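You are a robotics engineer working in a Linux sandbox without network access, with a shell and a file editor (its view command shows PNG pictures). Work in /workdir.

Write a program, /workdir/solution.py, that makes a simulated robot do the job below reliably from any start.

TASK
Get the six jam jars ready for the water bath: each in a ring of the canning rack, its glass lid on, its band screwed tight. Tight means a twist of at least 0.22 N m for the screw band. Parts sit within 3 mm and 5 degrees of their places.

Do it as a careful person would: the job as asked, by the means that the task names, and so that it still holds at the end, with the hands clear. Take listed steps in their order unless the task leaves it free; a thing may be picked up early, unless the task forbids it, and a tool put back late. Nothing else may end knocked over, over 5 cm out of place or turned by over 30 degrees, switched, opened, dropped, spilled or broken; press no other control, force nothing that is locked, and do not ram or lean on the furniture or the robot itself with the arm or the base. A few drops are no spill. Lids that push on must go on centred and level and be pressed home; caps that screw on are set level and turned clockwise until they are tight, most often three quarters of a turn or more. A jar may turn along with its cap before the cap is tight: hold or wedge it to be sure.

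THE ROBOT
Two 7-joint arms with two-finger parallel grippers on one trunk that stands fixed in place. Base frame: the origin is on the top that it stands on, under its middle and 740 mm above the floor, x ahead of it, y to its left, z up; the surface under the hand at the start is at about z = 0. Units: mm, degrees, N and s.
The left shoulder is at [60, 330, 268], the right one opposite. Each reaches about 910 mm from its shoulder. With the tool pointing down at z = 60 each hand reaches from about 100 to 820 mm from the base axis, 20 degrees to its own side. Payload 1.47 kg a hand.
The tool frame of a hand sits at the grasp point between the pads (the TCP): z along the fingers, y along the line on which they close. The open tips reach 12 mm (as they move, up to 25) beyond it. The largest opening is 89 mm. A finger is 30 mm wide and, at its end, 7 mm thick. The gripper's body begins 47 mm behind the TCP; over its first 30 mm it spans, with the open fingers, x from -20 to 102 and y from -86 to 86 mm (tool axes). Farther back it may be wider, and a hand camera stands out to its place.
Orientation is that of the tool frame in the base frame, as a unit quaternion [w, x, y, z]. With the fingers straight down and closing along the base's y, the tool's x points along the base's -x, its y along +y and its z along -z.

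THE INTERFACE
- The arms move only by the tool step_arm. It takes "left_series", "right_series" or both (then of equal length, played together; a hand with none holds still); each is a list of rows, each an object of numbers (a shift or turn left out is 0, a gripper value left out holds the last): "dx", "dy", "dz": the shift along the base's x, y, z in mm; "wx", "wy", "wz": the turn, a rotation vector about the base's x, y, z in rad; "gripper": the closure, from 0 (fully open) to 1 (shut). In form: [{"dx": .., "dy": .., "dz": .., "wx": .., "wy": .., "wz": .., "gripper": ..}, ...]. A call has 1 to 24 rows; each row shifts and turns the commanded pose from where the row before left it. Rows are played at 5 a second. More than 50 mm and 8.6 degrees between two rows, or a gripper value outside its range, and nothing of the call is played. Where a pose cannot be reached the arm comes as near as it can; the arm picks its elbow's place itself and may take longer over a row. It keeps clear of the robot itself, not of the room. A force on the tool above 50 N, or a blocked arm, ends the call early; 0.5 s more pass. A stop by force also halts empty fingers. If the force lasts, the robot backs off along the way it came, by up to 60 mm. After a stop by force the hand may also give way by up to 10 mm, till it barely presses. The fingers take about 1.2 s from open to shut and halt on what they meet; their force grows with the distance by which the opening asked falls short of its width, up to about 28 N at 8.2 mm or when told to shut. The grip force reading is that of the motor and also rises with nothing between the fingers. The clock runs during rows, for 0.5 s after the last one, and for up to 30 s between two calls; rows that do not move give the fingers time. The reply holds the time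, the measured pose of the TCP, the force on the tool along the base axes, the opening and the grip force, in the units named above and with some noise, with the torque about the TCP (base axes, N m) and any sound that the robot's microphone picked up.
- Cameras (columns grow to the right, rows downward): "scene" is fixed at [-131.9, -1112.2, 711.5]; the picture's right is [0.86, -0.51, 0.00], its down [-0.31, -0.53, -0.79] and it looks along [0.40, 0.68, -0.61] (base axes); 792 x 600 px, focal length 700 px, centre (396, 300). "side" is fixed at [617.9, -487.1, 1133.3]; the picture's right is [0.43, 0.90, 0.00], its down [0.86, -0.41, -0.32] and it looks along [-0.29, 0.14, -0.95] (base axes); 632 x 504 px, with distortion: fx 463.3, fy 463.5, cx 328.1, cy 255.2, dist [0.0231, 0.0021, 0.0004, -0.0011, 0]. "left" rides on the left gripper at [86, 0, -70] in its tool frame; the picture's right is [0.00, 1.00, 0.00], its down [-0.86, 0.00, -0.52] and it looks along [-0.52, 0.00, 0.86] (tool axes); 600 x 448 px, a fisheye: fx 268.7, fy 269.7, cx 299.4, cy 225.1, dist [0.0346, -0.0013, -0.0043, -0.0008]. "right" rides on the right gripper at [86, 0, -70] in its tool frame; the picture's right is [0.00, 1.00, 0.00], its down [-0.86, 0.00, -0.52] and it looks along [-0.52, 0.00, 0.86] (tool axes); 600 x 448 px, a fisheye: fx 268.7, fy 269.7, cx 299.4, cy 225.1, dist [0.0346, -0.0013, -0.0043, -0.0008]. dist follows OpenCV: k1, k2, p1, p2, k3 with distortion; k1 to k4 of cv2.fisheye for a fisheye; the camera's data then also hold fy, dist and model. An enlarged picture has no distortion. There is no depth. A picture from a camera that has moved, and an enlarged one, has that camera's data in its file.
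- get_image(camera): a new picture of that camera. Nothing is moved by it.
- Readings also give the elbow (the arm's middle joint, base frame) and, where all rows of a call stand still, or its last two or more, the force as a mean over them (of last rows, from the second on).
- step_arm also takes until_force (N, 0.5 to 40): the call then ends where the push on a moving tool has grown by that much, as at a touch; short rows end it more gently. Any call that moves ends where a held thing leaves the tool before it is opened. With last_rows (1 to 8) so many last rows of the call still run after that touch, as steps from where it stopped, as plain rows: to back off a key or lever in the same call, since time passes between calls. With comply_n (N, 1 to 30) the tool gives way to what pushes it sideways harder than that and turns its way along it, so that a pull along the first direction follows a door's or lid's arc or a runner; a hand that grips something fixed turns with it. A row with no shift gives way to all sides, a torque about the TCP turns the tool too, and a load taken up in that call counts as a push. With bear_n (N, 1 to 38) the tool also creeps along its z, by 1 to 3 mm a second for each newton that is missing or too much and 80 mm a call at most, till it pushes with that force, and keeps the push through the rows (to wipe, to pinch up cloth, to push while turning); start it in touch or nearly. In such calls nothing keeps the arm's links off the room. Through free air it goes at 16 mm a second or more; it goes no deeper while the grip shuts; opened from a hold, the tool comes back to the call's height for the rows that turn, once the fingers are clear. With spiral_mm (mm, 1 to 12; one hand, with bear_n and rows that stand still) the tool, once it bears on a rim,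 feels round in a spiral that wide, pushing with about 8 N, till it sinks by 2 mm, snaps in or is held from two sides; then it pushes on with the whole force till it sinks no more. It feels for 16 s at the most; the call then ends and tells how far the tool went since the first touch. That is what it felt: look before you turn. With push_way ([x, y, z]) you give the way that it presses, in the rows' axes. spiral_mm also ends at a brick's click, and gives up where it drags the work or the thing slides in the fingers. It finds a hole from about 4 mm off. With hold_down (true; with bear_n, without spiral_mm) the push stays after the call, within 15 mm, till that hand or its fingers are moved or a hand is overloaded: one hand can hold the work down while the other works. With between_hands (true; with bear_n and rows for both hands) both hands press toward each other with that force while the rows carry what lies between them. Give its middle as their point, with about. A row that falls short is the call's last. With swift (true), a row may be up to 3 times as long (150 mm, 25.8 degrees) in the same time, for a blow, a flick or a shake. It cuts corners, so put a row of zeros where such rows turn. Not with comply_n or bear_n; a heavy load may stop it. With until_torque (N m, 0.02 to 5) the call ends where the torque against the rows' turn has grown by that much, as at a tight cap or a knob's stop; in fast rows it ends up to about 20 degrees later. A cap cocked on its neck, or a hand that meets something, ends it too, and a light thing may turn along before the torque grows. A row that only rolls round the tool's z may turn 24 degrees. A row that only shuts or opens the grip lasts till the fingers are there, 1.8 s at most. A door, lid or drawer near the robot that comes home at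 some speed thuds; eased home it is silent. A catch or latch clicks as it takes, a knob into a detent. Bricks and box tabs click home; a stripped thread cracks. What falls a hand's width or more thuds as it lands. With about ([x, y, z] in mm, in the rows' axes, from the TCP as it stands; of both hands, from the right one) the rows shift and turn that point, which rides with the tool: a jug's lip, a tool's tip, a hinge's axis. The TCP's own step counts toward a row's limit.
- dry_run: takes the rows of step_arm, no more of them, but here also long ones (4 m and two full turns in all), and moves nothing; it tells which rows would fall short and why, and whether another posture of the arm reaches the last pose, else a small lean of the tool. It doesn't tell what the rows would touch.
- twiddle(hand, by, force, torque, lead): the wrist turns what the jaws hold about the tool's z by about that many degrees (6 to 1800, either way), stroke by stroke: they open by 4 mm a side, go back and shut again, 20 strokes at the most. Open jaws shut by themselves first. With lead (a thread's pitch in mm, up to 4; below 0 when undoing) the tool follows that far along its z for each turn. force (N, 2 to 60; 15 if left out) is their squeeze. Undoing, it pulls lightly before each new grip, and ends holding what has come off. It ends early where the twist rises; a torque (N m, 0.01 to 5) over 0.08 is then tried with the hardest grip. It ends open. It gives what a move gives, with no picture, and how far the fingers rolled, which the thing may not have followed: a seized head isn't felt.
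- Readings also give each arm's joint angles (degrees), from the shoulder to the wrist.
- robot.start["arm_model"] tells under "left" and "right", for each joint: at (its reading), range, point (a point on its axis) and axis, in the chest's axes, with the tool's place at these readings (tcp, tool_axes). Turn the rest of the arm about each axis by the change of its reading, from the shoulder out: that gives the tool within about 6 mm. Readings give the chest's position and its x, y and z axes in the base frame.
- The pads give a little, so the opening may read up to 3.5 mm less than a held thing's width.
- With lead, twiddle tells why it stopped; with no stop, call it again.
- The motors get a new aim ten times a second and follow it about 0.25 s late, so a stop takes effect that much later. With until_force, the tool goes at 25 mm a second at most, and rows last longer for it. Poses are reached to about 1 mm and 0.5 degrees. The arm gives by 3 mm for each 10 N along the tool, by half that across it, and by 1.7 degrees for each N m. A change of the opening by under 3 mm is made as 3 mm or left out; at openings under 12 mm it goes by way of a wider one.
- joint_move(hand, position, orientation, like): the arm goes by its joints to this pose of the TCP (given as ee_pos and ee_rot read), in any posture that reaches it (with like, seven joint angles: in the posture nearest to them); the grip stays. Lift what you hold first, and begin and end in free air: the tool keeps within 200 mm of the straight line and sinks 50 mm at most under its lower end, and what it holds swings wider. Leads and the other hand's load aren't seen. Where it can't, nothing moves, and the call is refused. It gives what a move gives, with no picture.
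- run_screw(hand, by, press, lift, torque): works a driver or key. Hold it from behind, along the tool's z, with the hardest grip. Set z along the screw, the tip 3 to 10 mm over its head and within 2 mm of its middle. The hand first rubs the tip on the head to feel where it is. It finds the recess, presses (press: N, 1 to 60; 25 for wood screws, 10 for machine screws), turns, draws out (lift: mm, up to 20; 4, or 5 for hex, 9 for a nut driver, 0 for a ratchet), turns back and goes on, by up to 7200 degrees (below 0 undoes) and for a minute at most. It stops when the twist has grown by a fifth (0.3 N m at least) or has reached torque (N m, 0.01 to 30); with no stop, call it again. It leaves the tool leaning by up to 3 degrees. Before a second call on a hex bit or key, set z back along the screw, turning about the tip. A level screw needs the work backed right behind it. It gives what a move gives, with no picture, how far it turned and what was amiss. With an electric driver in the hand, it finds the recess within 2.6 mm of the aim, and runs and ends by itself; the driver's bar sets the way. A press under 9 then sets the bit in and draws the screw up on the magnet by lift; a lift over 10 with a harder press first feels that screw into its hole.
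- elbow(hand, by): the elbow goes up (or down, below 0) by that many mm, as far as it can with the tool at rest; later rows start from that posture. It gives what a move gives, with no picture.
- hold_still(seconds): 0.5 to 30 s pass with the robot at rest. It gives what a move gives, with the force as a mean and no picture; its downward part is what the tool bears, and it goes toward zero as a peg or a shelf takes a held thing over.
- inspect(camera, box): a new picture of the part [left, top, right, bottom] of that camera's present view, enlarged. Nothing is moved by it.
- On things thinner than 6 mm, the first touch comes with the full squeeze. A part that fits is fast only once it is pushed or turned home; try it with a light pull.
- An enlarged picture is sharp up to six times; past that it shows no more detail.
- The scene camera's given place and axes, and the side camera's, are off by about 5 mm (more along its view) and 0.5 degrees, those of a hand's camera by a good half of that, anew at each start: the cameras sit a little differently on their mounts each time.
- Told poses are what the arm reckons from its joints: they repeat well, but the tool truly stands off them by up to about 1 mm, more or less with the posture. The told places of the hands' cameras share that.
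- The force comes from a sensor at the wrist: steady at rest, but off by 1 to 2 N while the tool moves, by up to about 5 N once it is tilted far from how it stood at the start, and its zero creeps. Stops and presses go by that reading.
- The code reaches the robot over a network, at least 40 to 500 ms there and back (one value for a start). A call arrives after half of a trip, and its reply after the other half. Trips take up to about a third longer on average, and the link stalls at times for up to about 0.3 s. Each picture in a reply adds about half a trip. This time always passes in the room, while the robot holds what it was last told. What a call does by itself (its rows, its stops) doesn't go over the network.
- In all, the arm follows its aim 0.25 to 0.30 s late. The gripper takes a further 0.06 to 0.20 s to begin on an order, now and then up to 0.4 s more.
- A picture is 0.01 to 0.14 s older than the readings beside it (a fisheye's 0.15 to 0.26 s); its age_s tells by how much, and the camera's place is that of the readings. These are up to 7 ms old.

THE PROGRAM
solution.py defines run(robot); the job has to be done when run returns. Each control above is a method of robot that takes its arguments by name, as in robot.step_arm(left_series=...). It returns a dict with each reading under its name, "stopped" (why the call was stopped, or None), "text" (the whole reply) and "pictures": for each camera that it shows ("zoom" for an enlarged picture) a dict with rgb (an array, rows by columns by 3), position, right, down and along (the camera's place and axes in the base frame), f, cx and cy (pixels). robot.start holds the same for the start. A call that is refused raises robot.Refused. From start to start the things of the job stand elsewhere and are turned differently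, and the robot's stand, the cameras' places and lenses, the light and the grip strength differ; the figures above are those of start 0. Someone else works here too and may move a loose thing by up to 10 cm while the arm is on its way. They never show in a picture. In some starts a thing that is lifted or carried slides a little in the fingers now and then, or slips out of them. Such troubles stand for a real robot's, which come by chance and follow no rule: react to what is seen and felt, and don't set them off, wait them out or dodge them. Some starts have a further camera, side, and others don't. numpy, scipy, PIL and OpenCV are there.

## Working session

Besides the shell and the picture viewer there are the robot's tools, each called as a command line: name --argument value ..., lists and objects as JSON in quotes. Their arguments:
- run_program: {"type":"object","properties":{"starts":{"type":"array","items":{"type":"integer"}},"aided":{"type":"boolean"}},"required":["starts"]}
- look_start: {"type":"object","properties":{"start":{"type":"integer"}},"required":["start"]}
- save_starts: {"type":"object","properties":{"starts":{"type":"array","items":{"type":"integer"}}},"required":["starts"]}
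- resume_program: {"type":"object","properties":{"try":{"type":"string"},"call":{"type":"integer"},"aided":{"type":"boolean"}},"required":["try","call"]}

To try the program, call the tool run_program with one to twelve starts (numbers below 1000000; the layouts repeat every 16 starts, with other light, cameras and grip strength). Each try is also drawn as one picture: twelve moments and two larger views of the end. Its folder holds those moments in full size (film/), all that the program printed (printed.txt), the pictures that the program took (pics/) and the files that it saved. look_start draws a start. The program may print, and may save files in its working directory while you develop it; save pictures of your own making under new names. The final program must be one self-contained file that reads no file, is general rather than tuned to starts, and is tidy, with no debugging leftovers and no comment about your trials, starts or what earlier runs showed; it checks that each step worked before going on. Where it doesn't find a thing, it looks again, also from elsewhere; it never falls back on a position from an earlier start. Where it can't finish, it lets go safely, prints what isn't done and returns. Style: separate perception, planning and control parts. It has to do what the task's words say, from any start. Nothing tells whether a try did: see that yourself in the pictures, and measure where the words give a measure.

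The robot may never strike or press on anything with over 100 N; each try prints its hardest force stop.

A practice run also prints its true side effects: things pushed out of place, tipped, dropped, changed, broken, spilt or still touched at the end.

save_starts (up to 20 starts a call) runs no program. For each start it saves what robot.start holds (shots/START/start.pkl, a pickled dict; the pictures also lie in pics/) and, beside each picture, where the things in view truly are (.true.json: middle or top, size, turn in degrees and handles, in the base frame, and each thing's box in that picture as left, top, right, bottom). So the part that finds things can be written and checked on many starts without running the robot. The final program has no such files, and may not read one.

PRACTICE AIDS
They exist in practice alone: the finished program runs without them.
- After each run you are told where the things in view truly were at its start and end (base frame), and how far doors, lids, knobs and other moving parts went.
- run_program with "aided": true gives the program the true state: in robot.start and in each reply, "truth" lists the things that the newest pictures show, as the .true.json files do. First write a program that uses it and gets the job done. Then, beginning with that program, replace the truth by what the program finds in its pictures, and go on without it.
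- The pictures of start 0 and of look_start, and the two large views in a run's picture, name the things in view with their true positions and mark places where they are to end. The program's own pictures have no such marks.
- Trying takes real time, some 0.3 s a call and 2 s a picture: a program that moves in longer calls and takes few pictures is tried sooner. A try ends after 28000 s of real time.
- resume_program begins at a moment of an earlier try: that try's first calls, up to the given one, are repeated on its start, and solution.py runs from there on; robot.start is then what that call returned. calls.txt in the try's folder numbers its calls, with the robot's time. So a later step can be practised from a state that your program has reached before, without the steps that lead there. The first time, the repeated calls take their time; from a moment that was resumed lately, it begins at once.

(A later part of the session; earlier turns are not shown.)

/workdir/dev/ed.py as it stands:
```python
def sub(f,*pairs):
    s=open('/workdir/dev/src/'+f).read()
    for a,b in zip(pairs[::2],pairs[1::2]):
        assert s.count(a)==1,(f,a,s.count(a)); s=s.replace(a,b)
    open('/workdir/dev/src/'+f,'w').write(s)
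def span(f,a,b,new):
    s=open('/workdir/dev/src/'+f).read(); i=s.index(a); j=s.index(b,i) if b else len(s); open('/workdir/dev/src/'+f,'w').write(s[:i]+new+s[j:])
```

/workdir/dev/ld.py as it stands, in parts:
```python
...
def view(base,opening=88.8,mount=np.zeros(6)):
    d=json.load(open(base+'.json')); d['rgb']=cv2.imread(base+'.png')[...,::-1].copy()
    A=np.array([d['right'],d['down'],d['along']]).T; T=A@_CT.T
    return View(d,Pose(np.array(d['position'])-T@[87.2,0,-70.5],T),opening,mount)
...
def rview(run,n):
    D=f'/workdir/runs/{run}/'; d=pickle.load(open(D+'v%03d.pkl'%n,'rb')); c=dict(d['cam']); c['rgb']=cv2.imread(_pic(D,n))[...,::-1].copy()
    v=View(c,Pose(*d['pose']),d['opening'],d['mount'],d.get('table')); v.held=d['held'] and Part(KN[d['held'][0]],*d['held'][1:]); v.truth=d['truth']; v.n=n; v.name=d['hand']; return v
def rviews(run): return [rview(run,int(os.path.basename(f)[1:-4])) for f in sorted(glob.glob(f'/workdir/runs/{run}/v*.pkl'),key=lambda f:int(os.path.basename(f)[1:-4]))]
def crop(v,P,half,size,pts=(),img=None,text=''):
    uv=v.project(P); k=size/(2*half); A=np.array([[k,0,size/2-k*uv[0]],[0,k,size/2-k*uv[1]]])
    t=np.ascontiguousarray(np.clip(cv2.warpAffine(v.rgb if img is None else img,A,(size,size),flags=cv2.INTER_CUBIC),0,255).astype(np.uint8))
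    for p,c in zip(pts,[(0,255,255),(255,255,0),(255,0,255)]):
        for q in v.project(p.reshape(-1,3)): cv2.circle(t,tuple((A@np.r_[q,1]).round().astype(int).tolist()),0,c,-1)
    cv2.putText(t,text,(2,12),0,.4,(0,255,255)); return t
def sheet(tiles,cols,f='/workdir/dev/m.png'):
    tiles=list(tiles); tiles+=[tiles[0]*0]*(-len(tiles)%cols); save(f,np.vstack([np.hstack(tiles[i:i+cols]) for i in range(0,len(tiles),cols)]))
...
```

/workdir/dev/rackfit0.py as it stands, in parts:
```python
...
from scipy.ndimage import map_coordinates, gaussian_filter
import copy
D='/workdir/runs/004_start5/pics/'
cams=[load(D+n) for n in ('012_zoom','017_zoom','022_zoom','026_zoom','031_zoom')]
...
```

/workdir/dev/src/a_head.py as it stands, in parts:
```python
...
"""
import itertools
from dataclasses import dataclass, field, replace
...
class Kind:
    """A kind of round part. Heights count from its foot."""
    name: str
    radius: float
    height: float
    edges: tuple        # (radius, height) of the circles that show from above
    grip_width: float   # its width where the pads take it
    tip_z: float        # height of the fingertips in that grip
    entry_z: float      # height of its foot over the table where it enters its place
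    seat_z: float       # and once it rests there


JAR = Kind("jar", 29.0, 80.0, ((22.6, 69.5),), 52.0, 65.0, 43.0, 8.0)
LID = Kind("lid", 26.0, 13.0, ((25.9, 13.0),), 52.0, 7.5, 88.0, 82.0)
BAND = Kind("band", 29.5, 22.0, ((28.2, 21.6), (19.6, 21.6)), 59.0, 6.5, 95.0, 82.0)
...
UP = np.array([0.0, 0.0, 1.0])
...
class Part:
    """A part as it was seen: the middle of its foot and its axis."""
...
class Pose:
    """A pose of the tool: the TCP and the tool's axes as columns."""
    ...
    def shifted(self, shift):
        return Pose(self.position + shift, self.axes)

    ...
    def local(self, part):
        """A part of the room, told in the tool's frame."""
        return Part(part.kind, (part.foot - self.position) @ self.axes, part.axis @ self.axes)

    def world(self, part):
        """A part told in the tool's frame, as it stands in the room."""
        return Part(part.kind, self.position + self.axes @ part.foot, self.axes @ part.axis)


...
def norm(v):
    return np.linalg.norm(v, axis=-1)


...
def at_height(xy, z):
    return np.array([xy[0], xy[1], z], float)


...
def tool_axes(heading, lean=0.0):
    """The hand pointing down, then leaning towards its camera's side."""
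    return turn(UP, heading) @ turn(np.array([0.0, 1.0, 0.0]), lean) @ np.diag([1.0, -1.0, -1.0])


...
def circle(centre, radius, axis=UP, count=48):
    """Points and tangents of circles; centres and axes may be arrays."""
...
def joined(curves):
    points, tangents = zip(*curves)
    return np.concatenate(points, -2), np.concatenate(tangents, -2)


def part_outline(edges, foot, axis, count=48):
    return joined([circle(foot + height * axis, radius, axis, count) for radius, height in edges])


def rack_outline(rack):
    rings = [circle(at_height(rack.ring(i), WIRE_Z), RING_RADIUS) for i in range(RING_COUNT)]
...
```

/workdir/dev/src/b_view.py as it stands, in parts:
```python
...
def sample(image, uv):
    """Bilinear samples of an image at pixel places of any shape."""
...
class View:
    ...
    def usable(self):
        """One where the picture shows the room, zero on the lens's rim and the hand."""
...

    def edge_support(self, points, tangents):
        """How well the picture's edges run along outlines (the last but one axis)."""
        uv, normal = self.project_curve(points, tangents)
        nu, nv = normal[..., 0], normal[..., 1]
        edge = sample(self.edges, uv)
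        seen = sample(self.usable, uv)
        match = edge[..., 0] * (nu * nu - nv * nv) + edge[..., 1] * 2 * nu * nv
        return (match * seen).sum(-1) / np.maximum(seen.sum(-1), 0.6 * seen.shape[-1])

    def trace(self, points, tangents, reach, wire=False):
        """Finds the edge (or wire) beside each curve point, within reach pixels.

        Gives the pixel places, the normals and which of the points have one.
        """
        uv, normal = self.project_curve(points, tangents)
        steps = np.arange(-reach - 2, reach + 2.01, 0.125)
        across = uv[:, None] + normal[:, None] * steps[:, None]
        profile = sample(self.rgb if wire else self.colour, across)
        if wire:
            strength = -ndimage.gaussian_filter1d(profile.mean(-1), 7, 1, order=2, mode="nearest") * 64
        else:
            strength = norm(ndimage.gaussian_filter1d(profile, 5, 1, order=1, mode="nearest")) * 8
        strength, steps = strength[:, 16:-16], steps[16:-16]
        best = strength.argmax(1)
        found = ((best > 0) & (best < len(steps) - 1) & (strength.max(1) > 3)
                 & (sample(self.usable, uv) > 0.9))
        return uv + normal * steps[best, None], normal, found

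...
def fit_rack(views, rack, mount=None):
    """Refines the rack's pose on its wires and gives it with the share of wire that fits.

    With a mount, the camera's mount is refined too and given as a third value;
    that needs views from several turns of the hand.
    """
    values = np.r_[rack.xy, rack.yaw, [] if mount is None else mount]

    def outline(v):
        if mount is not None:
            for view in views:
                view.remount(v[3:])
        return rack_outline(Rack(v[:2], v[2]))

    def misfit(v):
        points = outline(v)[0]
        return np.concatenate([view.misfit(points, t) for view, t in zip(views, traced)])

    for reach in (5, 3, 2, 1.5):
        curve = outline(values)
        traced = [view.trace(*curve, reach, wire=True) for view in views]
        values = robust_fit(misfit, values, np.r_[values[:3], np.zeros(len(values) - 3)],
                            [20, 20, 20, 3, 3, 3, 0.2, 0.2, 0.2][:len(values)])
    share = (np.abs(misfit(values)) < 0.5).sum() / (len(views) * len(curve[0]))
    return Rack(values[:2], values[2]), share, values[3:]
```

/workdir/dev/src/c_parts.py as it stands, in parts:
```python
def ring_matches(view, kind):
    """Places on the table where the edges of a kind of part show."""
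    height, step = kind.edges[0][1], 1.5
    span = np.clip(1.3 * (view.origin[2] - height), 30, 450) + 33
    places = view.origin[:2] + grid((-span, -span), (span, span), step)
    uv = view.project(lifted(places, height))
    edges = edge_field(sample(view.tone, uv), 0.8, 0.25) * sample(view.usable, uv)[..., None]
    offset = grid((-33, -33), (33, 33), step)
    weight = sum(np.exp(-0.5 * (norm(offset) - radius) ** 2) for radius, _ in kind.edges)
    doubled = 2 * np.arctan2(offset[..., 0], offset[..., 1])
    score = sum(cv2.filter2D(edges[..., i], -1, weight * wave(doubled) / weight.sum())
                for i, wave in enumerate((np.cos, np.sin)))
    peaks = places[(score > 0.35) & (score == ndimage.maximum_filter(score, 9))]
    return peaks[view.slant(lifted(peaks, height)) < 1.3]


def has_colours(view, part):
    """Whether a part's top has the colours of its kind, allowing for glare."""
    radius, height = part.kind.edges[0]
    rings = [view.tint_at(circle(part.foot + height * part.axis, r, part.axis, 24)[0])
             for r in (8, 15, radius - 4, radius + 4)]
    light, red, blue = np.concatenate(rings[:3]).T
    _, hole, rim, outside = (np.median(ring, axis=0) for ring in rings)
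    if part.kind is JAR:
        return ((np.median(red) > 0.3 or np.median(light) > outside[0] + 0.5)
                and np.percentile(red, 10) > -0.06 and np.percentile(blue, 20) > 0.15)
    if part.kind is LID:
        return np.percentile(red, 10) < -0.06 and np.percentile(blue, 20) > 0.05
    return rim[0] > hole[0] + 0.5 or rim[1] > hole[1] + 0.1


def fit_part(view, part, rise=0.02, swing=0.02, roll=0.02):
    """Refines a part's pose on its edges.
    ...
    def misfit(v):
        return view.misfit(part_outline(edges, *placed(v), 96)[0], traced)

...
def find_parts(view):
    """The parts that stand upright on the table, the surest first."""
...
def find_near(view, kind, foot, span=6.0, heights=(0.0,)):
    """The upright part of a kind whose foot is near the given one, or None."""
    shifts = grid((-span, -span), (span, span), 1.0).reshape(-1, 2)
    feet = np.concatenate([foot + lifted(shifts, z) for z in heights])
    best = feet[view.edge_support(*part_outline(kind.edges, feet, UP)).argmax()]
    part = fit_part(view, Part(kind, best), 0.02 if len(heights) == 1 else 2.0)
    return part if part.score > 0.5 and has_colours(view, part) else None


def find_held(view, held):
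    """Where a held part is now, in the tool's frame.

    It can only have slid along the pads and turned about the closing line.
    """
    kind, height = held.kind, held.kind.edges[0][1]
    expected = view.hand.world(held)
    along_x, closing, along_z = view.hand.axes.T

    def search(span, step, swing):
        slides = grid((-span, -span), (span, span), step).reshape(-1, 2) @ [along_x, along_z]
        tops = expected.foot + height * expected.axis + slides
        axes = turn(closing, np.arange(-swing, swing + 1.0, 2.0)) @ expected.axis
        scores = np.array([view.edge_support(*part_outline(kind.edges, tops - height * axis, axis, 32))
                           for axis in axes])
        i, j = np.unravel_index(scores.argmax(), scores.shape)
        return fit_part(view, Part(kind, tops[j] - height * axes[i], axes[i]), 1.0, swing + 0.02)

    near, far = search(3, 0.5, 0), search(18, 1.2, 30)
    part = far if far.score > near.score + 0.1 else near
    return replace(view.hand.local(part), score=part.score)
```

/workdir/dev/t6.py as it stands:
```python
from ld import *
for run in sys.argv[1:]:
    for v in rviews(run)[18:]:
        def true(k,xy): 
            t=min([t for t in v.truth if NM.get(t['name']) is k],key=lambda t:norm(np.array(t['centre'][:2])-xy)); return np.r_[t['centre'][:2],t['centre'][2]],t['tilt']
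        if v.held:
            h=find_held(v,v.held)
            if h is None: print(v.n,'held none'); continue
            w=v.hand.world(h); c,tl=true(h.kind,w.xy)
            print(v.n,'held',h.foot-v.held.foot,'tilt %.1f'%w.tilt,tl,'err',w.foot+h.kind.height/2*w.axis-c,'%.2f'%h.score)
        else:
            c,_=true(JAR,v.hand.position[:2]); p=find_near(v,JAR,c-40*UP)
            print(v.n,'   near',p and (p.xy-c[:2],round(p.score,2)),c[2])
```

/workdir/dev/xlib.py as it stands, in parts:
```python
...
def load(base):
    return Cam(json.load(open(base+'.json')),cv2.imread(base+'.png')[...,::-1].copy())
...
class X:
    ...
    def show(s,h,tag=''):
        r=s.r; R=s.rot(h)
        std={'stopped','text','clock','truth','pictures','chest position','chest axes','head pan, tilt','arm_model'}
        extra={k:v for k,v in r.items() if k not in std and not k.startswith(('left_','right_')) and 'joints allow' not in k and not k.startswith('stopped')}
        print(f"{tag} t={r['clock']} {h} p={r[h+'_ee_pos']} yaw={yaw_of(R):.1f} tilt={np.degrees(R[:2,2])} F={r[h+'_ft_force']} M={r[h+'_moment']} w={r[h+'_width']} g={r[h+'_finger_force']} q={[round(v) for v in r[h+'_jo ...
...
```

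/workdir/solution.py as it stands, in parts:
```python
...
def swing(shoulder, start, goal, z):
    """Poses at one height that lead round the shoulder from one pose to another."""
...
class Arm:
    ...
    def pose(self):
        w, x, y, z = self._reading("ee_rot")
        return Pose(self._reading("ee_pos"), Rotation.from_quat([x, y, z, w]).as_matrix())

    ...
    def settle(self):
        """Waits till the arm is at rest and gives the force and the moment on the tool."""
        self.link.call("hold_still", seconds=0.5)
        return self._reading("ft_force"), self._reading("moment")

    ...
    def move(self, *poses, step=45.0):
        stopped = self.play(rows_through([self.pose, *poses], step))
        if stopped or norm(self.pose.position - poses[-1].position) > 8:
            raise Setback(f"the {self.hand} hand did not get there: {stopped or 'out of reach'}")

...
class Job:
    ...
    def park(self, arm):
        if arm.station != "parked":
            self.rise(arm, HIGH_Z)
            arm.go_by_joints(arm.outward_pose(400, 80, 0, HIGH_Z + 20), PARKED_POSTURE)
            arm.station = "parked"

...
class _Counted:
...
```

```bash
cd /workdir/runs; grep -B12 -A2 SETBACK 014_start5/log.txt | cut -c1-230 | uniq -f3 | tail -8;  grep -A3 "jar \[ 12" 014_start5/log.txt| cut -c1-200; echo; grep -A18 -m1 "s\] lid \[ " 014_start12/log.txt | grep -v stop: | cut -c1-200; grep -E "touched|gripped|read rack" 014_start12/log.txt | tail -22 | cut -c1-120; echo; head -16 014_start10/log.txt | cut -c1-200
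```

```text
[233 336s]    dry: right hand would fall short: row 1, 2 (row 1: the arm would meet the other arm; short by 24.0 mm and 0.0 degrees; another posture of the arm reaches the last pose)
[235 336s]    dry: right hand would fall short: row 1, 2, 3 (row 1: the arm would meet the other arm; short by 24.0 mm and 0.0 degrees; another posture of the arm reaches the last pose)
[236 336s]    dry: right hand would fall short: row 1, 2 (row 1: the arm would meet the other arm; short by 24.0 mm and 0.0 degrees; another posture of the arm reaches the last pose)
[237 336s]    dry: right hand would fall short: row 1, 2, 3, 4 (row 1: the arm would meet the other arm; short by 24.0 mm and 0.0 degrees; another posture of the arm reaches the last pose)
[238 336s]    dry: right hand would fall short: row 1, 2 (row 1: the arm would meet the other arm; short by 24.0 mm and 0.0 degrees; another posture of the arm reaches the last pose)
[239 336s]    dry: right hand would fall short: row 1, 2, 3 (row 1: the arm would meet the other arm; short by 24.0 mm and 0.0 degrees; another posture of the arm reaches the last pose)
[239 336s] SETBACK the right hand finds no free way
[240 336s]    dry: right hand would fall short: row 1 (row 1: the arm would meet the other arm; short by 24.0 mm and 0.0 degrees; another posture of the arm reaches the last pose)
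[197 314s] jar [ 127.6  150.1] right ring 5 [448.7 -22.7]
[205 331s]    pick [ 126.3  147.5] moved 2.9 room 25.0 score 0.69 lean 0 [25, 19, 60, 121, -21, 51, 16]
[208 336s]    gripped 52.4 [  0.1   0.   86.9]
[209 336s]    dry: right hand would fall short: row 1 (row 1: the arm would meet the other arm; short by 24.0 mm and 0.0 degrees; another posture of the arm reaches the last pose)

[228 365s] lid [ 210.9    3.8] right ring 3 [ 257.3 -327. ]
[233 372s]    pick [ 210.9    3.8] moved 0.1 room 20.6 score 0.89 lean 0 [29, -4, 37, 150, 4, 34, -113]
[236 377s]    gripped 52.0 [-0.5  0.  29.1]
[240 383s]    held [  3.1   0.5  26.1] was [-0.5  0.  29.1] axis [ 0.2 -0.1] score 0.81 [-12, -51, 1, 169, 1, 62, -123]
[240 383s]    rack [ 327.4 -288.6] 28.96 0.51
[240 383s]    base [-0.3  0.3] score 0.87
[242 386s]    aim off [-0.1 -0.7]
[245 390s]    touched gap 8.8 off [ 0.6 -0.1] F [-0.4  0.2  0.7] M [-0. -0.  0.]
[250 394s]    held [  3.    0.7  25.6] was [  3.1   0.5  26.1] axis [ 0.2 -0.1] score 0.79 [-12, -50, 0, 169, 0, 61, -123]
[250 394s]    rack [ 327.3 -288.7] 28.99 0.52
[250 394s]    base [ 0.2  0.3] score 0.81
[252 397s]    aim off [ 0.3  0.2]
[255 400s]    touched gap 9.4 off [ 0.9 -0.1] F [-0.5 -0.1  1.1] M [ 0.  -0.1  0. ]
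[260 404s]    held [  3.2   1.2  25.6] was [  3.    0.7  25.6] axis [ 0.2 -0.1] score 0.79 [-12, -50, 0, 169, 0, 61, -123]
[260 404s]    rack [ 327.5 -288.5] 28.97 0.52
[260 404s]    base [ 0.7  0.3] score 0.82
[262 407s]    aim off [-0.7  0.2]
[265 411s]    touched gap 9.1 off [ 0.1  0.6] F [-0.4 -0.2  0.7] M [ 0. -0. -0.]
[275 421s]    touched gap 11.1 off [ 0.2 -0.3] F [ 0.2  0.4  1.1] M [-0.  0. -0.]
[294 447s] read rack [1, 3, 1, 1, 3, 1]
[303 464s]    gripped 51.7 [-0.4  0.  28.9]
[312 477s]    touched gap 2.5 off [ 0.8  0.4] F [-0.2  0.   0.6] M [ 0.  0.  0.]
[324 493s]    gripped 51.2 [-0.4  0.  29.2]
[333 504s]    touched gap 10.6 off [-0.1  0.3] F [-0.4 -0.3  0.5] M [ 0.  -0.1  0. ]
[343 515s]    touched gap 13.4 off [ 1.  -0.2] F [-0.2 -0.6 -4.3] M [-0. -0. -0.]
[353 526s]    touched gap 13.7 off [ 0.8 -0. ] F [ 0.8  0.2 -4.2] M [-0. -0.  0.]
[363 537s]    touched gap 11.3 off [ 0.4 -0.2] F [ 0.  -0.2  0. ] M [ 0.  0.  0.]
[382 562s] read rack [3, 1, 1, 2, 3, 1]
[390 577s]    gripped 52.0 [  0.1   0.   29.4]
[399 590s]    touched gap 10.3 off [ 0.3 -0.5] F [ 0.1 -0.3  0.9] M [ 0.  0.  0.]
[409 600s]    touched gap 10.3 off [ 0.2 -0.2] F [-0.2 -0.1  0.7] M [ 0. -0.  0.]
[419 610s]    touched gap 10.4 off [ 0.5  0.5] F [-0.2  0.2  1.1] M [-0.1 -0.  -0. ]
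[429 621s]    touched gap 9.6 off [-0.2 -0.2] F [-0.1  0.   0.1] M [ 0. -0.  0.]
[448 645s] read rack [1, 1, 1, 2, 3, 1]
[456 658s]    gripped 51.7 [  0.6   0.   29.1]
[465 669s]    touched gap 9.5 off [-0.7  0.1] F [ 0.2  0.2  0.2] M [-0.  0.  0.]
[475 680s]    touched gap 9.1 off [ 0.6 -0.4] F [-0.2  0.1 -0.3] M [-0. -0. -0.]
[485 691s]    touched gap 9.9 off [ 1.  -0.5] F [-0.3  0.  -0.2] M [-0.  -0.1 -0. ]
[495 702s]    touched gap 4.5 off [ 0.8  0.2] F [-0.3 -0.4 -0.2] M [ 0.1 -0.1 -0. ]

[53 106s] calibrated right [ 1.1 -1.1 -2.3 -0.   0.2 -0. ] 0.3068576388888889 Rack(xy=array([ 412.4,   80.6]), yaw=np.float64(58.85111513062909))
[72 144s] calibrated left [-3.   2.6 -1.3 -0.1  0.2  0.2] 0.8519965277777778 Rack(xy=array([ 415.6,   81.3]), yaw=np.float64(58.511342552022285))
[72 144s] jar 6 [[465, 299], [292, 398], [550, 384], [528, 476], [140, 489], [265, 515]]
[72 144s] lid 6 [[215, -291], [250, 289], [123, 187], [234, 58], [426, -211], [393, 401]]
[72 144s] band 6 [[103, -104], [322, -127], [96, 57], [218, -110], [543, -315], [529, -217]]
[72 144s] closed jar 0 []
[72 144s] jar [ 464.9  299. ] left ring 1 [ 377.4  151.6]
[77 162s]    pick [ 462.8  296.9] moved 2.9 room 25.0 score 0.71 lean 0 [-41, -6, 45, 138, 6, 46, 125]
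[80 169s]    gripped 51.9 [-0.2  0.  86.6]
[82 171s]    stop: stopped in row 4 (left hand): the held thing left the tool; the commanded p
[82 171s] SETBACK the left hand did not get there: stopped in row 4 (left hand): the held thing left the tool; the commanded pose is now the measured one
[90 185s]    rack [ 415.9   81.6] 58.53 0.83
[90 185s] read rack [0, 0, 0, 0, 0, 0]
[90 185s] jar [ 550.2  384.4] left ring 1 [ 377.7  151.9]
[95 194s]    pick [ 549.6  384.6] moved 0.6 room 20.1 score 0.63 lean 0 [-29, 12, 23, 120, -6, 50, 4]
[98 201s]    gripped 51.9 [-0.4  0.  87.1]
```

View /workdir/runs/014_start10/film.png

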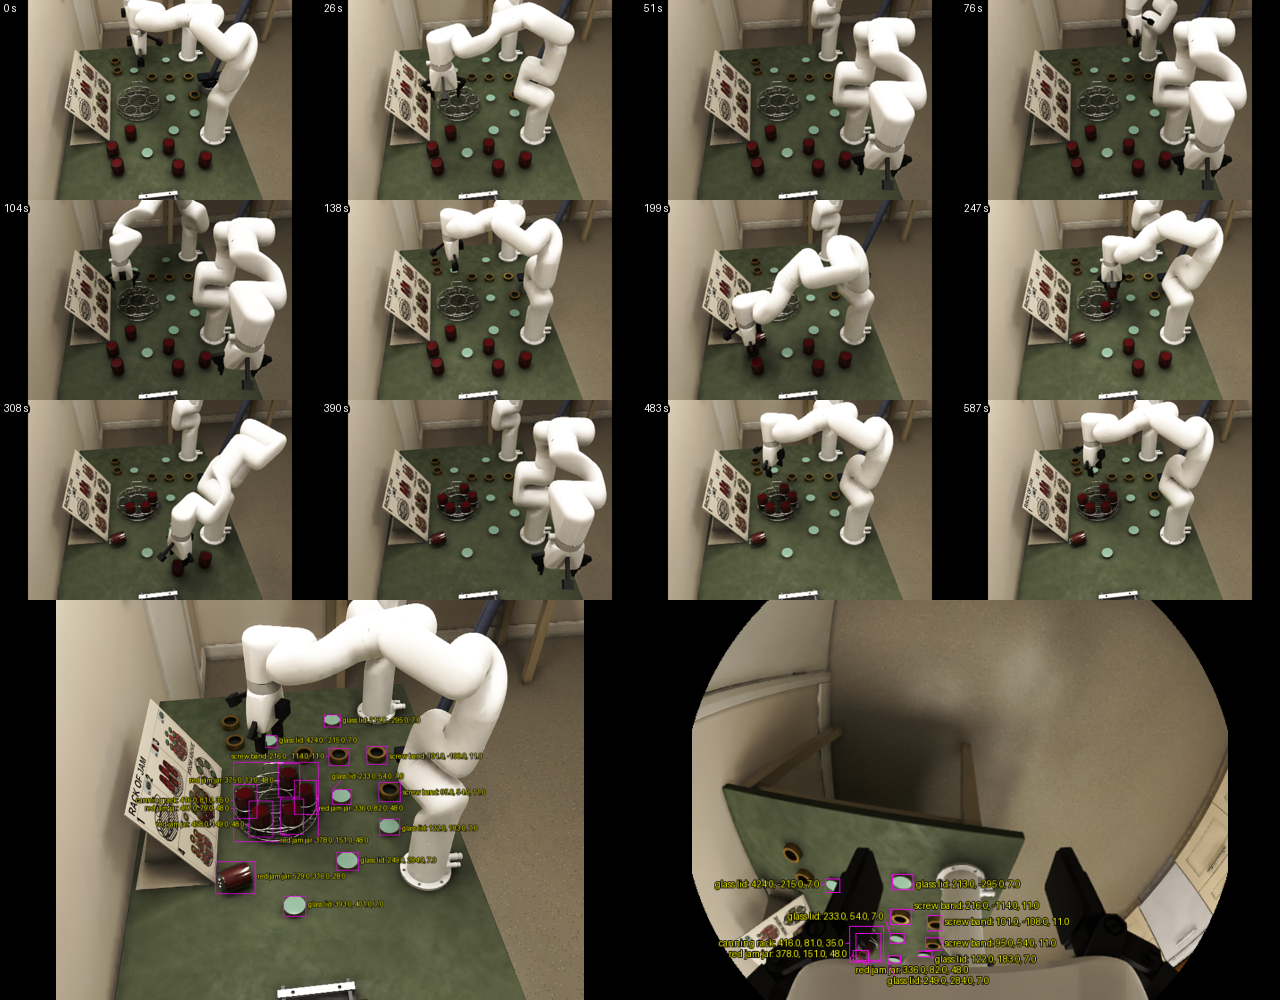

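```bash
cd /workdir/dev && cat > t5.py <<'E'
from ld import *
T=[]
v=rview('014_start12',240); w=v.hand.world(v.held); T.append(crop(v,w.foot+10*UP,80,420,[circle(w.foot+13*UP,25.9)[0],circle(w.foot+8*UP,26)[0]]))
v=rview('014_start12',233); f=np.array([210.9,3.8,0]); T.append(crop(v,f+10*UP,60,420,[circle(f+13*UP,25.9)[0],circle(f+8*UP,26)[0]]))
for v in rviews('014_start12'):
    if 312<v.n<320: f=np.array([257.8,-325,82]); T.append(crop(v,f+10*UP,70,420))
M=pickle.load(open('mounts.pkl','rb'))
v=view('/workdir/runs/005_start5/pics/088_right',59,M[5,'right']); f=v.hand.position-24.8*UP; T.append(crop(v,f+10*UP,90,420,[part_outline(BAND.edges,f,UP)[0],circle(f,29.5)[0]]))
v=view('/workdir/runs/005_start5/pics/075_right',80,M[5,'right']); p=min(find_parts(v),key=lambda p:norm(p.xy-v.hand.position[:2])); f=p.foot; T.append(crop(v,f+10*UP,70,420,[part_outline(BAND.edges,f,UP)[0],circle(f,29.5)[0]]))
v=rview('014_start12',382); T.append(crop(v,np.array([326,-287,60]),170,420))
sheet(T,3)
E
python3 t5.py
```

```text
(no output)
```

View /workdir/dev/m.png

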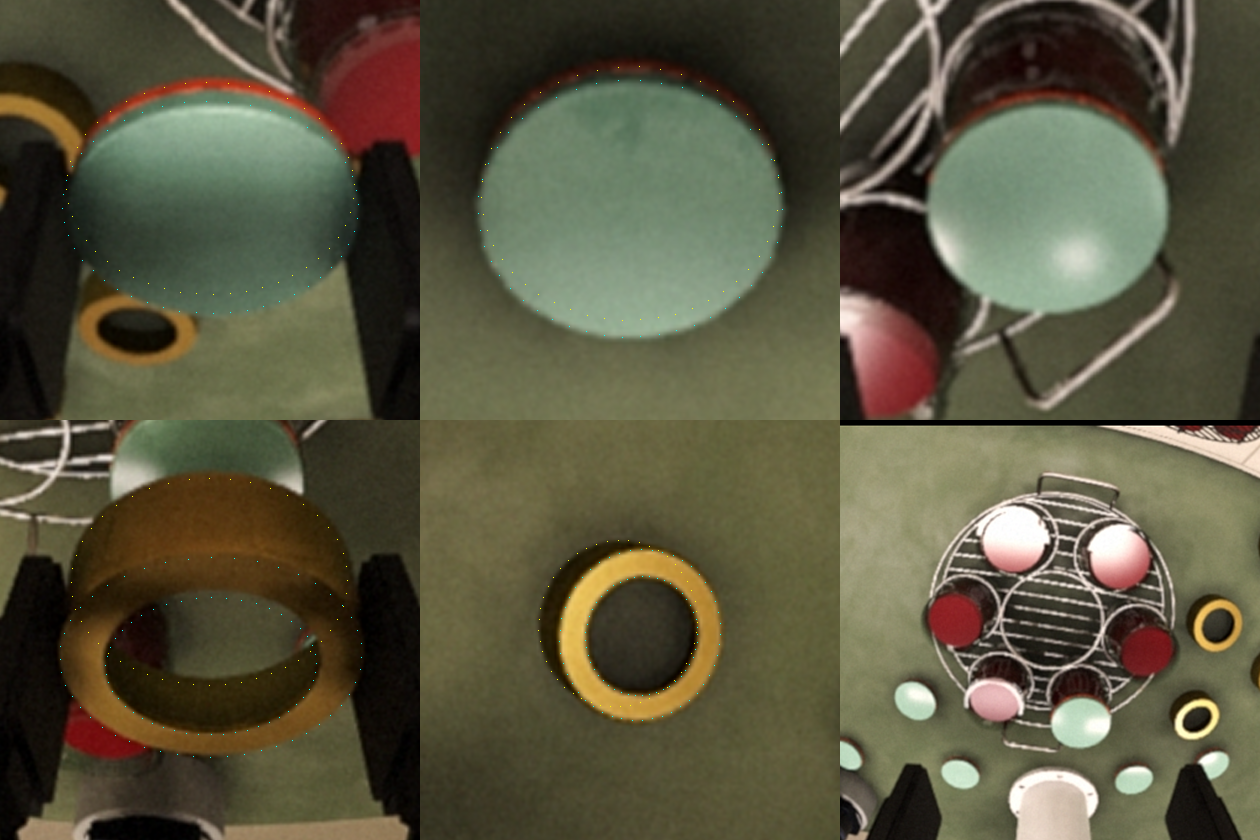

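```bash
cd /workdir/dev && python3 - <<'E'
from ed import *
sub('a_head.py','''    edges: tuple        # (radius, height) of the circles that show from above''','''    edges: tuple        # (radius, height, side) of the circles that show from above''',
'''def part_outline(edges, foot, axis, count=48):
    return joined([circle(foot + height * axis, radius, axis, count) for radius, height in edges])


''','')
span('a_head.py','JAR = Kind','KINDS =','''ALL, NEAR, FAR = 0, 1, -1   # the side of a circle on which it shows as an edge

JAR = Kind("jar", 29.0, 80.0, ((22.6, 69.5, ALL),), 58.0, 42.0, 43.0, 8.0)
LID = Kind("lid", 26.0, 13.0, ((26.0, 13.0, FAR), (26.0, 10.5, NEAR)), 52.0, 7.5, 88.0, 82.0)
BAND = Kind("band", 29.5, 22.0, ((28.3, 21.7, ALL), (19.6, 21.7, ALL)), 59.0, 4.5, 95.0, 82.0)
CLOSED_JAR = Kind("closed jar", 29.5, 90.0, tuple((r, z + 68.0, side) for r, z, side in BAND.edges),
                  59.0, 68.0, 43.0, 8.0)
''')
sub('b_view.py','''    def edge_support(self, points, tangents):''','''    def outline(self, edges, foot, axis, count=48):
        """Points and tangents of the edges of a part (or of many), and which of them show."""
        curves, shown = [], []
        for radius, height, side in edges:
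            centre = foot + height * axis
            points, tangents = circle(centre, radius, axis, count)
            curves.append((points, tangents))
            shown.append(side * ((points - centre[..., None, :]) * (self.origin - points)).sum(-1) >= 0)
        return *joined(curves), np.concatenate(shown, -1)

    def edge_support(self, points, tangents, shown):''','''seen = sample(self.usable, uv)
''','''seen = sample(self.usable, uv) * shown
''','0.6 * seen.shape[-1]','0.6 * shown.sum(-1)','def trace(self, points, tangents, reach, wire=False)','def trace(self, points, tangents, shown, reach, wire=False)','''                 & (sample(self.usable, uv) > 0.9))
        return uv''','''                 & (sample(self.usable, uv) > 0.9) & shown)
        return uv''','view.trace(*curve, reach, wire=True)','view.trace(*curve, True, reach, wire=True)')
s=open('src/c_parts.py').read().replace('part_outline(','view.outline(').replace('for radius, _ in kind.edges','for radius, _, _ in kind.edges').replace('radius, height = ','radius, height, _ = '); open('src/c_parts.py','w').write(s)
sub('d_bench.py','radius, height = ','radius, height, _ = ')
sub('c_parts.py','    return rim[0] > hole[0] + 0.5 or rim[1] > hole[1] + 0.1','''    golden = np.percentile(rings[2][:, 2], 20) < -0.1
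    return hole[1] < 0.35 and (golden or rim[0] > hole[0] + 0.5)''','part.score > 0.5 and','part.score > (0.5 if kind is JAR else 0.65) and')
E
cat > t7.py <<'E'
from ld import *
import dataclasses
V=[v for v in rviews('014_start12') if v.n>228]
for e in (((26,13,FAR),(26,10.5,NEAR)),((26,13,FAR),(26,9.5,NEAR)),((26,13,FAR),(26,9,NEAR))):
  K=dataclasses.replace(LID,edges=e); print(e); last=None
  for v in V:
    if v.held and v.held.foot[1]==0:
        h=find_held(v,Part(K,v.held.foot,v.held.axis)); print('  held',v.n,h.foot-v.held.foot,round(h.score,2),end='')
    elif not v.held and v.hand.position[2]<90:
        p=min(find_parts(v),key=lambda p:norm(p.xy-v.hand.position[:2])); q=fit_part(v,Part(K,p.foot),5); r=fit_part(v,Part(K,p.foot),5,5,5); print('\n  table',v.n,q.foot[2].round(2),r.foot[2].round(2),np.degrees(v.hand.local(r).axis[:2]),round(q.score,2),end='')
  print()
E
python3 t7.py; cp ../solution.py /tmp/sol.py; python3 build.py; cat >> ../solution.py <<'E'
def run(robot):
    global _R
    _R = _Counted(robot); job = Job(_R)
    for a in job.arms: job.park(a)
    a = job.arms[1]
    for xy, hd in (((310,-38),20),((440,50),-60),((330,-300),90),((420,-200),0)):
        P = Pose(at_height(xy,120), tool_axes(hd))
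        a.move(*swing(a.shoulder,a.pose,P,220)); a.move(P.shifted(30*UP)); out=[]
        for z in (20,16,14,12,10,8,8,8,8,8,6,4):
            a.move(P.shifted(z*UP)); e=a.pose.position-P.shifted(z*UP).position; a.settle(); f=a.pose.position-P.shifted(z*UP).position
            out.append('%d(%.1f %.1f>%.1f %.1f %.1f)'%(z,*e[:2],*f))
        print(*out)
E
```

```text
((26, 13, -1), (26, 10.5, 1))

  table 233 -0.5 -1.25 [ 1.01 -0.11] 0.9  held 240 [ 0.18  0.67 -0.33] 0.83
  table 300 -0.33 -1.26 [ 1.54 -0.34] 0.91  held 307 [ 2.77 -0.16 -1.85] 0.78
  table 321 -0.2 -0.88 [1.18 0.72] 0.9  held 328 [ 0.91  1.65 -1.91] 0.68
  table 374 -0.52 -0.98 [ 0.71 -0.02] 0.89
  table 387 -0.51 -1.61 [2.04 0.1 ] 0.92  held 394 [ 2.22  1.2  -3.16] 0.67
  table 453 0.25 -0.45 [1.   0.07] 0.94  held 460 [ 2.52  1.46 -1.63] 0.7
((26, 13, -1), (26, 9.5, 1))

  table 233 -1.12 -1.29 [ 0.13 -0.03] 0.9  held 240 [-0.91  0.62  0.41] 0.85
  table 300 -0.96 -1.26 [ 0.68 -0.41] 0.92  held 307 [ 1.31 -0.15 -0.75] 0.8
  table 321 -0.83 -0.99 [0.39 0.72] 0.9  held 328 [-0.44  1.57 -0.95] 0.74
  table 374 -0.98 -0.97 [-0.21  0.01] 0.89
  table 387 -0.94 -1.5 [1.06 0.  ] 0.91  held 394 [ 2.54  1.31 -3.39] 0.75
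  table 453 -0.28 -0.41 [0.07 0.04] 0.93  held 460 [ 1.23  1.5  -0.64] 0.72
((26, 13, -1), (26, 9, 1))

  table 233 -1.42 -1.32 [-0.28 -0.05] 0.9  held 240 [-1.45  0.62  0.8 ] 0.86
  table 300 -1.25 -1.31 [ 0.26 -0.37] 0.92  held 307 [ 0.64 -0.2  -0.25] 0.82
  table 321 -1.19 -1.01 [-0.08  0.67] 0.9  held 328 [ 0.08  0.67 -1.45] 0.67
  table 374 -1.34 -1.1 [-0.59  0.04] 0.89
  table 387 -1.23 -1.47 [0.58 0.02] 0.91  held 394 [ 1.92  1.32 -2.94] 0.75
  table 453 -0.6 -0.42 [-0.39  0.02] 0.93  held 460 [ 0.64  1.42 -0.25] 0.73
1333 lines
```

run_program --starts '[5]' --aided true

```text
start 5: the program ran to its end; ended at 136 s after 109 calls; force stops 0; side effects: none; picture: runs/015_start5/film.png
truly, at the start (base frame, mm): canning rack middle [374.0, 10.0, 35.0], turned -84.0 degrees; red jam jar middle [167.0, 6.0, 40.0], turned 165.0 degrees; glass lid middle [206.0, 406.0, 7.0], turned -32.0 degrees; red jam jar middle [127.0, 149.0, 40.0], turned 125.0 degrees; glass lid middle [209.0, 235.0, 7.0], turned -7.0 degrees; red jam jar middle [354.0, 312.0, 40.0], turned -59.0 degrees; glass lid middle [356.0, 418.0, 7.0], turned -54.0 degrees; red jam jar middle [381.0, 214.0, 40.0], turned -166.0 degrees; glass lid middle [150.0, -112.0, 7.0], turned -175.0 degrees; red jam jar middle [456.0, 341.0, 40.0], turned -71.0 degrees; glass lid middle [235.0, -213.0, 7.0], turned 70.0 degrees; red jam jar middle [577.0, 335.0, 40.0], turned -154.0 degrees; glass lid middle [358.0, -421.0, 7.0], turned 103.0 degrees; screw band middle [330.0, -190.0, 11.0], turned -89.0 degrees; screw band middle [469.0, -186.0, 11.0], turned 86.0 degrees; screw band middle [123.0, -215.0, 11.0], turned -9.0 degrees
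truly, at the end (base frame, mm): canning rack middle [374.0, 10.0, 35.0], turned -84.0 degrees; red jam jar middle [167.0, 6.0, 40.0], turned 165.0 degrees; glass lid middle [206.0, 406.0, 7.0], turned -32.0 degrees; red jam jar middle [127.0, 149.0, 40.0], turned 125.0 degrees; glass lid middle [209.0, 235.0, 7.0], turned -7.0 degrees; red jam jar middle [354.0, 312.0, 40.0], turned -59.0 degrees; glass lid middle [356.0, 418.0, 7.0], turned -54.0 degrees; red jam jar middle [381.0, 214.0, 40.0], turned -166.0 degrees; glass lid middle [150.0, -112.0, 7.0], turned -175.0 degrees; red jam jar middle [456.0, 341.0, 40.0], turned -71.0 degrees; glass lid middle [235.0, -213.0, 7.0], turned 70.0 degrees; red jam jar middle [577.0, 335.0, 40.0], turned -154.0 degrees; glass lid middle [358.0, -421.0, 7.0], turned 103.0 degrees; screw band middle [330.0, -190.0, 11.0], turned -89.0 degrees; screw band middle [469.0, -186.0, 11.0], turned 86.0 degrees; screw band middle [123.0, -215.0, 11.0], turned -9.0 degrees
20(0.9 -0.4>0.9 -0.4 0.1) 16(0.2 -0.5>0.3 0.4 -0.4) 14(0.3 0.3>0.3 0.3 0.4) 12(-0.6 -0.2>-0.5 -0.2 -0.2) 10(-0.5 -0.4>-0.6 -0.5 -0.1) 8(-0.2 0.2>-0.1 0.2 -0.3) 8(0.0 0.2>0.0 0.2 -0.4) 8(0.1 0.3>0.1 0.2 0.8) 8(0.2 -0.8>0.2 -0.7 -0.1) 8(0.0 0.5>0.0 0.5 -0.4) 6(0.2 0.5>0.1 0.3 0.6) 4(0.4 -0.6>0.4 -0.6 0.0)
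20(0.4 0.0>0.3 -0.1 0.7) 16(0.3 0.3>0.3 0.3 -0.5) 14(-0.6 0.3>-0.6 0.4 -0.4) 12(0.2 -0.1>0.2 0.1 0.6) 10(-0.7 0.4>-0.5 0.3 -0.8) 8(0.4 -0.9>0.4 -0.6 0.4) 8(-0.4 -0.4>-0.3 0.0 0.0) 8(-0.2 -0.3>-0.4 -0.1 0.0) 8(0.8 0.3>0.8 0.3 0.0) 8(-0.2 -0.3>-0.2 -0.3 -0.1) 6(-0.2 0.2>-0.1 -0.2 -0.1) 4(0.1 -0.1>0.0 0.2 0.3)
20(0.7 0.1>0.7 0.1 0.4) 16(0.2 -0.1>0.4 -0.2 0.4) 14(-0.5 -0.2>-0.3 -0.2 0.0) 12(-0.4 0.0>-0.4 0.0 -0.4) 10(0.5 0.6>0.5 0.6 0.0) 8(0.2 -0.6>0.3 -0.5 0.0) 8(-0.4 0.1>-0.2 0.0 0.2) 8(-0.2 0.0>-0.2 0.0 0.2) 8(-0.3 0.0>-0.3 -0.1 0.1) 8(0.7 -0.1>0.6 0.0 -0.7) 6(-0.4 0.2>-0.4 0.1 0.2) 4(0.0 0.1>0.0 0.1 0.0)
20(1.0 -0.4>0.8 -0.2 0.2) 16(0.1 -0.2>0.0 -0.3 0.0) 14(0.2 0.0>0.2 0.0 -0.1) 12(-0.4 0.0>-0.2 -0.1 0.1) 10(0.2 0.1>0.1 0.0 0.0) 8(0.1 -0.2>0.1 -0.2 -0.4) 8(0.3 0.8>0.0 0.5 0.2) 8(-0.2 0.5>0.0 0.4 0.2) 8(-0.1 -0.8>0.0 -0.8 0.2) 8(0.1 0.4>-0.1 0.3 -0.3) 6(-0.4 0.4>-0.2 0.4 -0.2) 4(-0.1 -0.3>0.1 -0.3 0.5)
```

```bash
cd /workdir/dev && sed -i 's/((26.0, 13.0, FAR), (26.0, 10.5, NEAR))/((25.85, 13.0, FAR), (25.85, 9.4, NEAR))/' src/a_head.py && cat > t5.py <<'E'
from ld import *
T=[]
for n in (240,307,328,394,460,404):
    v=rview('014_start12',n); h=find_held(v,v.held); w=v.hand.world(h); p,t,s=v.outline(LID.edges,w.foot,w.axis,96); tr=v.trace(p,t,s,1.5)
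    T.append(crop(v,w.foot+10*UP,80,420,[p[tr[2]],p[s&~tr[2]]],img=v.rgb*1.4*(.6+.4*v.usable[...,None])+20*(1-v.usable[...,None]),text=str((h.foot-v.held.foot).round(1))))
    tt=min([t for t in v.truth if 'lid' in t['name']],key=lambda t:norm(np.array(t['centre'])-w.foot)); print(n,w.foot+6.5*UP-tt['centre'],tt['tilt'],w.tilt,v.opening)
sheet(T,3)
E
python3 t5.py
```

```text
240 [ 1.52 -0.98 -0.03] 0 0.29397009772868843 52.0
307 [ 1.81 -2.91  1.62] 0 0.3253722871166388 51.7
328 [2.71 0.63 1.51] 0 0.35671293976723295 51.2
394 [3.98 1.9  3.42] 0 0.22352401923821433 52.0
460 [ 2.21 -0.97  1.12] 0 0.11380777741649066 51.7
404 [4.1  2.51 3.42] 0 0.2126964649436687 52.0
```

View /workdir/dev/m.png

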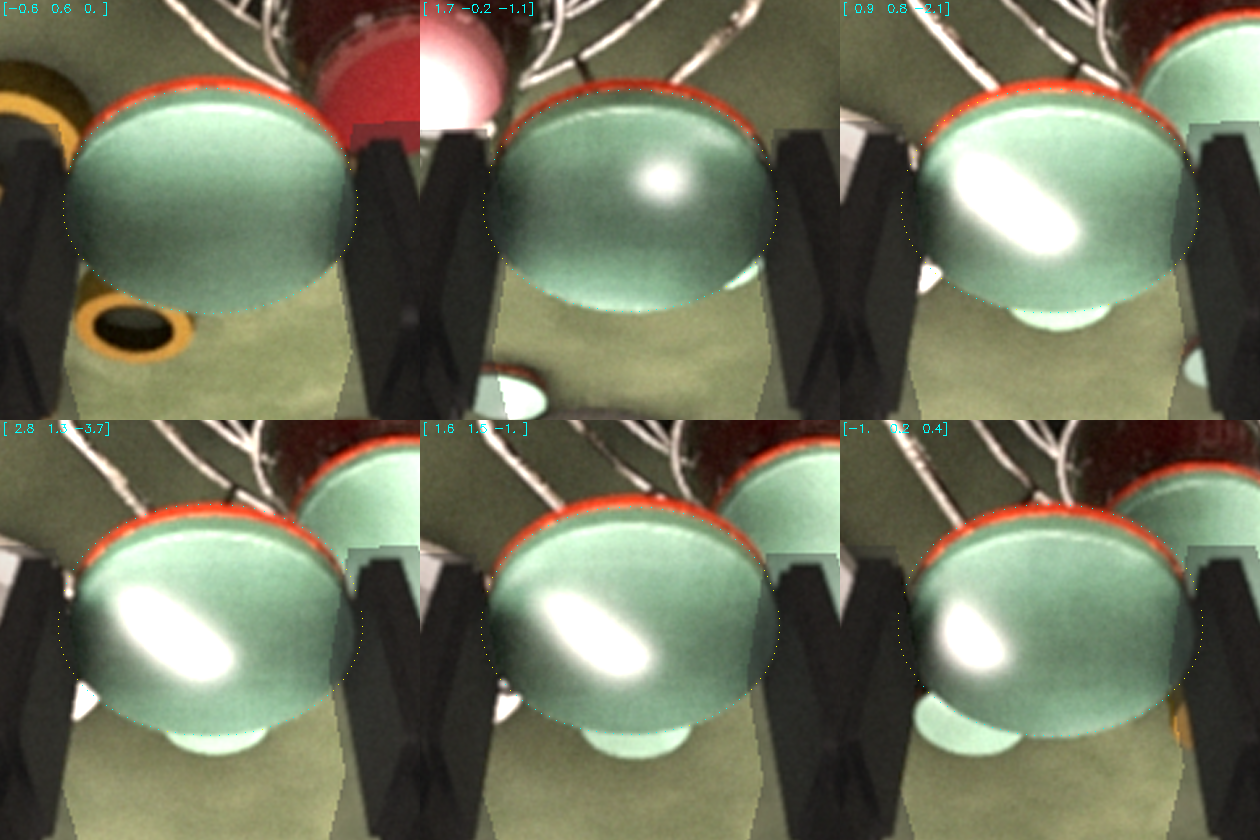

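```bash
cd /workdir/dev && python3 - <<'E'
from ed import *
sub('a_head.py','((25.85, 13.0, FAR), (25.85, 9.4, NEAR)), 52.0','((25.85, 13.0, FAR), (25.85, 9.4, NEAR), (25.85, 6.0, NEAR)),\n           52.0','import itertools','import copy\nimport itertools')
sub('c_parts.py','''    expected = view.hand.world(held)
''','''    view = copy.copy(view)
    view.usable = np.ones_like(view.usable)     # the fingers hide nothing that is between them
    expected = view.hand.world(held)
''')
E
cat > t7.py <<'E'
from ld import *
import dataclasses
V=[v for v in rviews('014_start12') if v.n>228]
for e in (((25.85,13,FAR),(25.85,9.4,NEAR),(25.85,6,NEAR)),((25.85,13,FAR),(25.85,9.2,NEAR),(25.85,5.4,NEAR))):
  K=dataclasses.replace(LID,edges=e); print(e); last=None
  for v in V:
    if v.held and v.held.foot[1]==0:
        h=find_held(v,Part(K,v.held.foot,v.held.axis)); w=v.hand.world(h);print('  held',v.n,h.foot-v.held.foot,round(h.score,2),[np.median(v.misfit(v.outline([x],w.foot,w.axis)[0],v.trace(*v.outline([x],w.foot,w.axis),1.5))).round(2).item() for x in e],end='')
    elif not v.held and v.hand.position[2]<90:
        p=min(find_parts(v),key=lambda p:norm(p.xy-v.hand.position[:2])); q=fit_part(v,Part(K,p.foot),5); r=fit_part(v,Part(K,p.foot),5,5,5); print('\n  table',v.n,q.foot[2].round(2),r.foot[2].round(2),np.degrees(v.hand.local(r).axis[:2]),round(q.score,2),end='')
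  print()
E
python3 t7.py;  python3 t6.py 013_start5 013_start0 | grep held
```

```text
((25.85, 13, -1), (25.85, 9.4, 1), (25.85, 6, 1))

  table 233 -0.8 -0.45 [-0.14 -0.62] 0.91  held 240 [-0.64  0.59  0.16] 0.79 [0.12, 0.06, 0.0]
  table 300 -0.33 -0.62 [ 0.62 -0.34] 0.82  held 307 [-2.57 -0.04  1.87] 0.72 [0.0, 0.0, -0.06]
  table 321 -0.26 -0.56 [0.6  0.63] 0.81  held 328 [-0.25  1.46 -1.17] 0.7 [0.12, 0.12, 0.12]
  table 374 -0.31 -1.44 [0.33 1.02] 0.8
  table 387 -0.67 -1.07 [1.23 0.01] 0.84  held 394 [-1.14  1.3  -0.87] 0.73 [0.0, -0.12, 0.12]
  table 453 0.31 0.05 [0.31 0.02] 0.86  held 460 [ 1.56  1.41 -0.99] 0.68 [0.0, 0.0, 0.12]
((25.85, 13, -1), (25.85, 9.2, 1), (25.85, 5.4, 1))

  table 233 -0.86 -0.54 [-0.43 -0.52] 0.91  held 240 [-1.01  0.56  0.4 ] 0.79 [0.06, 0.19, -0.37]
  table 300 -0.35 -0.61 [ 0.51 -0.36] 0.82  held 307 [ 1.15 -0.16 -0.74] 0.7 [0.12, 0.25, -0.12]
  table 321 -0.3 -0.52 [0.41 0.65] 0.81  held 328 [-0.85  1.4  -0.72] 0.71 [0.06, 0.37, 0.0]
  table 374 -0.08 -1.24 [0.18 0.78] 0.82
  table 387 -0.47 -1.0 [1.   0.08] 0.81  held 394 [-1.56  1.3  -0.56] 0.74 [0.0, 0.12, -0.12]
  table 453 0.27 0.19 [ 0.05 -0.01] 0.87  held 460 [ 1.12  1.51 -0.66] 0.69 [0.0, 0.12, 0.0]
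84 held [-1.46 -0.18  1.88] tilt 0.2 0 err [-0.32 -2.27 -1.77] 0.55
105 held [-0.16  0.44  1.37] tilt 0.4 0 err [-0.42 -0.97 -1.37] 0.47
129 held [ 2.48  0.6  -0.46] tilt 0.2 0 err [ 1.14 -0.85 -0.13] 0.44
150 held [-0.15  0.23  0.53] tilt 0.4 0 err [ 0.53 -0.34 -0.63] 0.68
87 held [1.46 1.59 0.38] tilt 0.2 0 err [-1.49 -1.21 -0.57] 0.71
108 held [-0.61  0.17 -0.06] tilt 0.2 0 err [-0.66 -0.95 -0.04] 0.72
129 held [0.24 1.14 0.4 ] tilt 0.3 0 err [-1.31 -1.63 -0.09] 0.60
150 held [0.55 1.46 0.7 ] tilt 0.2 0 err [-1.49 -1.38 -0.89] 0.61
174 held [5.19 0.65 0.61] tilt 0.0 0 err [-0.62 -0.35 -0.9 ] 0.60
198 held [0.29 0.7  0.59] tilt 0.3 0 err [-0.77 -0.53 -0.69] 0.56
```

```bash
cd /workdir/dev && cat > t5.py <<'E'
from ld import *
T=[]
for n in (240,307,328,394,460,404):
    v=rview('014_start12',n); h=find_held(v,v.held); w=v.hand.world(h); v.usable=np.ones_like(v.usable); p,t,s=v.outline(LID.edges,w.foot,w.axis,96); tr=v.trace(p,t,s,1.5)
    e=v.hand.world(v.held); q=fit_part(v,e,1.0); 
    print(n,h.foot-v.held.foot,round(w.tilt,1),round(h.score,2),'| direct',v.hand.local(q).foot-v.held.foot,round(q.score,2),tr[2].sum(),np.std(v.misfit(p,tr)))
    if n in (307,460): T.append(crop(v,w.foot+10*UP,70,640,[p[tr[2]],p[s&~tr[2]]],img=v.rgb*.8,text=str((h.foot-v.held.foot).round(1))))
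sheet(T,2)
E
python3 t5.py
```

```text
240 [-0.64  0.59  0.16] 0.3 0.79 | direct [-0.62  0.58  0.12] 0.79 119 0.40904931279599455
307 [-2.57 -0.04  1.87] 0.3 0.72 | direct [ 1.42 -0.13 -0.88] 0.68 94 0.4281852946533273
328 [-0.25  1.46 -1.17] 0.4 0.7 | direct [-0.28  1.47 -1.13] 0.7 118 0.5027841902523474
394 [-1.14  1.3  -0.87] 0.2 0.73 | direct [-0.03  0.66 -1.77] 0.66 119 0.4565402061338991
460 [ 1.56  1.41 -0.99] 0.1 0.68 | direct [ 1.44  1.13 -0.98] 0.66 115 0.4789570032492473
404 [-4.99  0.21  3.29] 0.2 0.7 | direct [-1.    0.14  0.4 ] 0.52 110 0.42626361736084667
```

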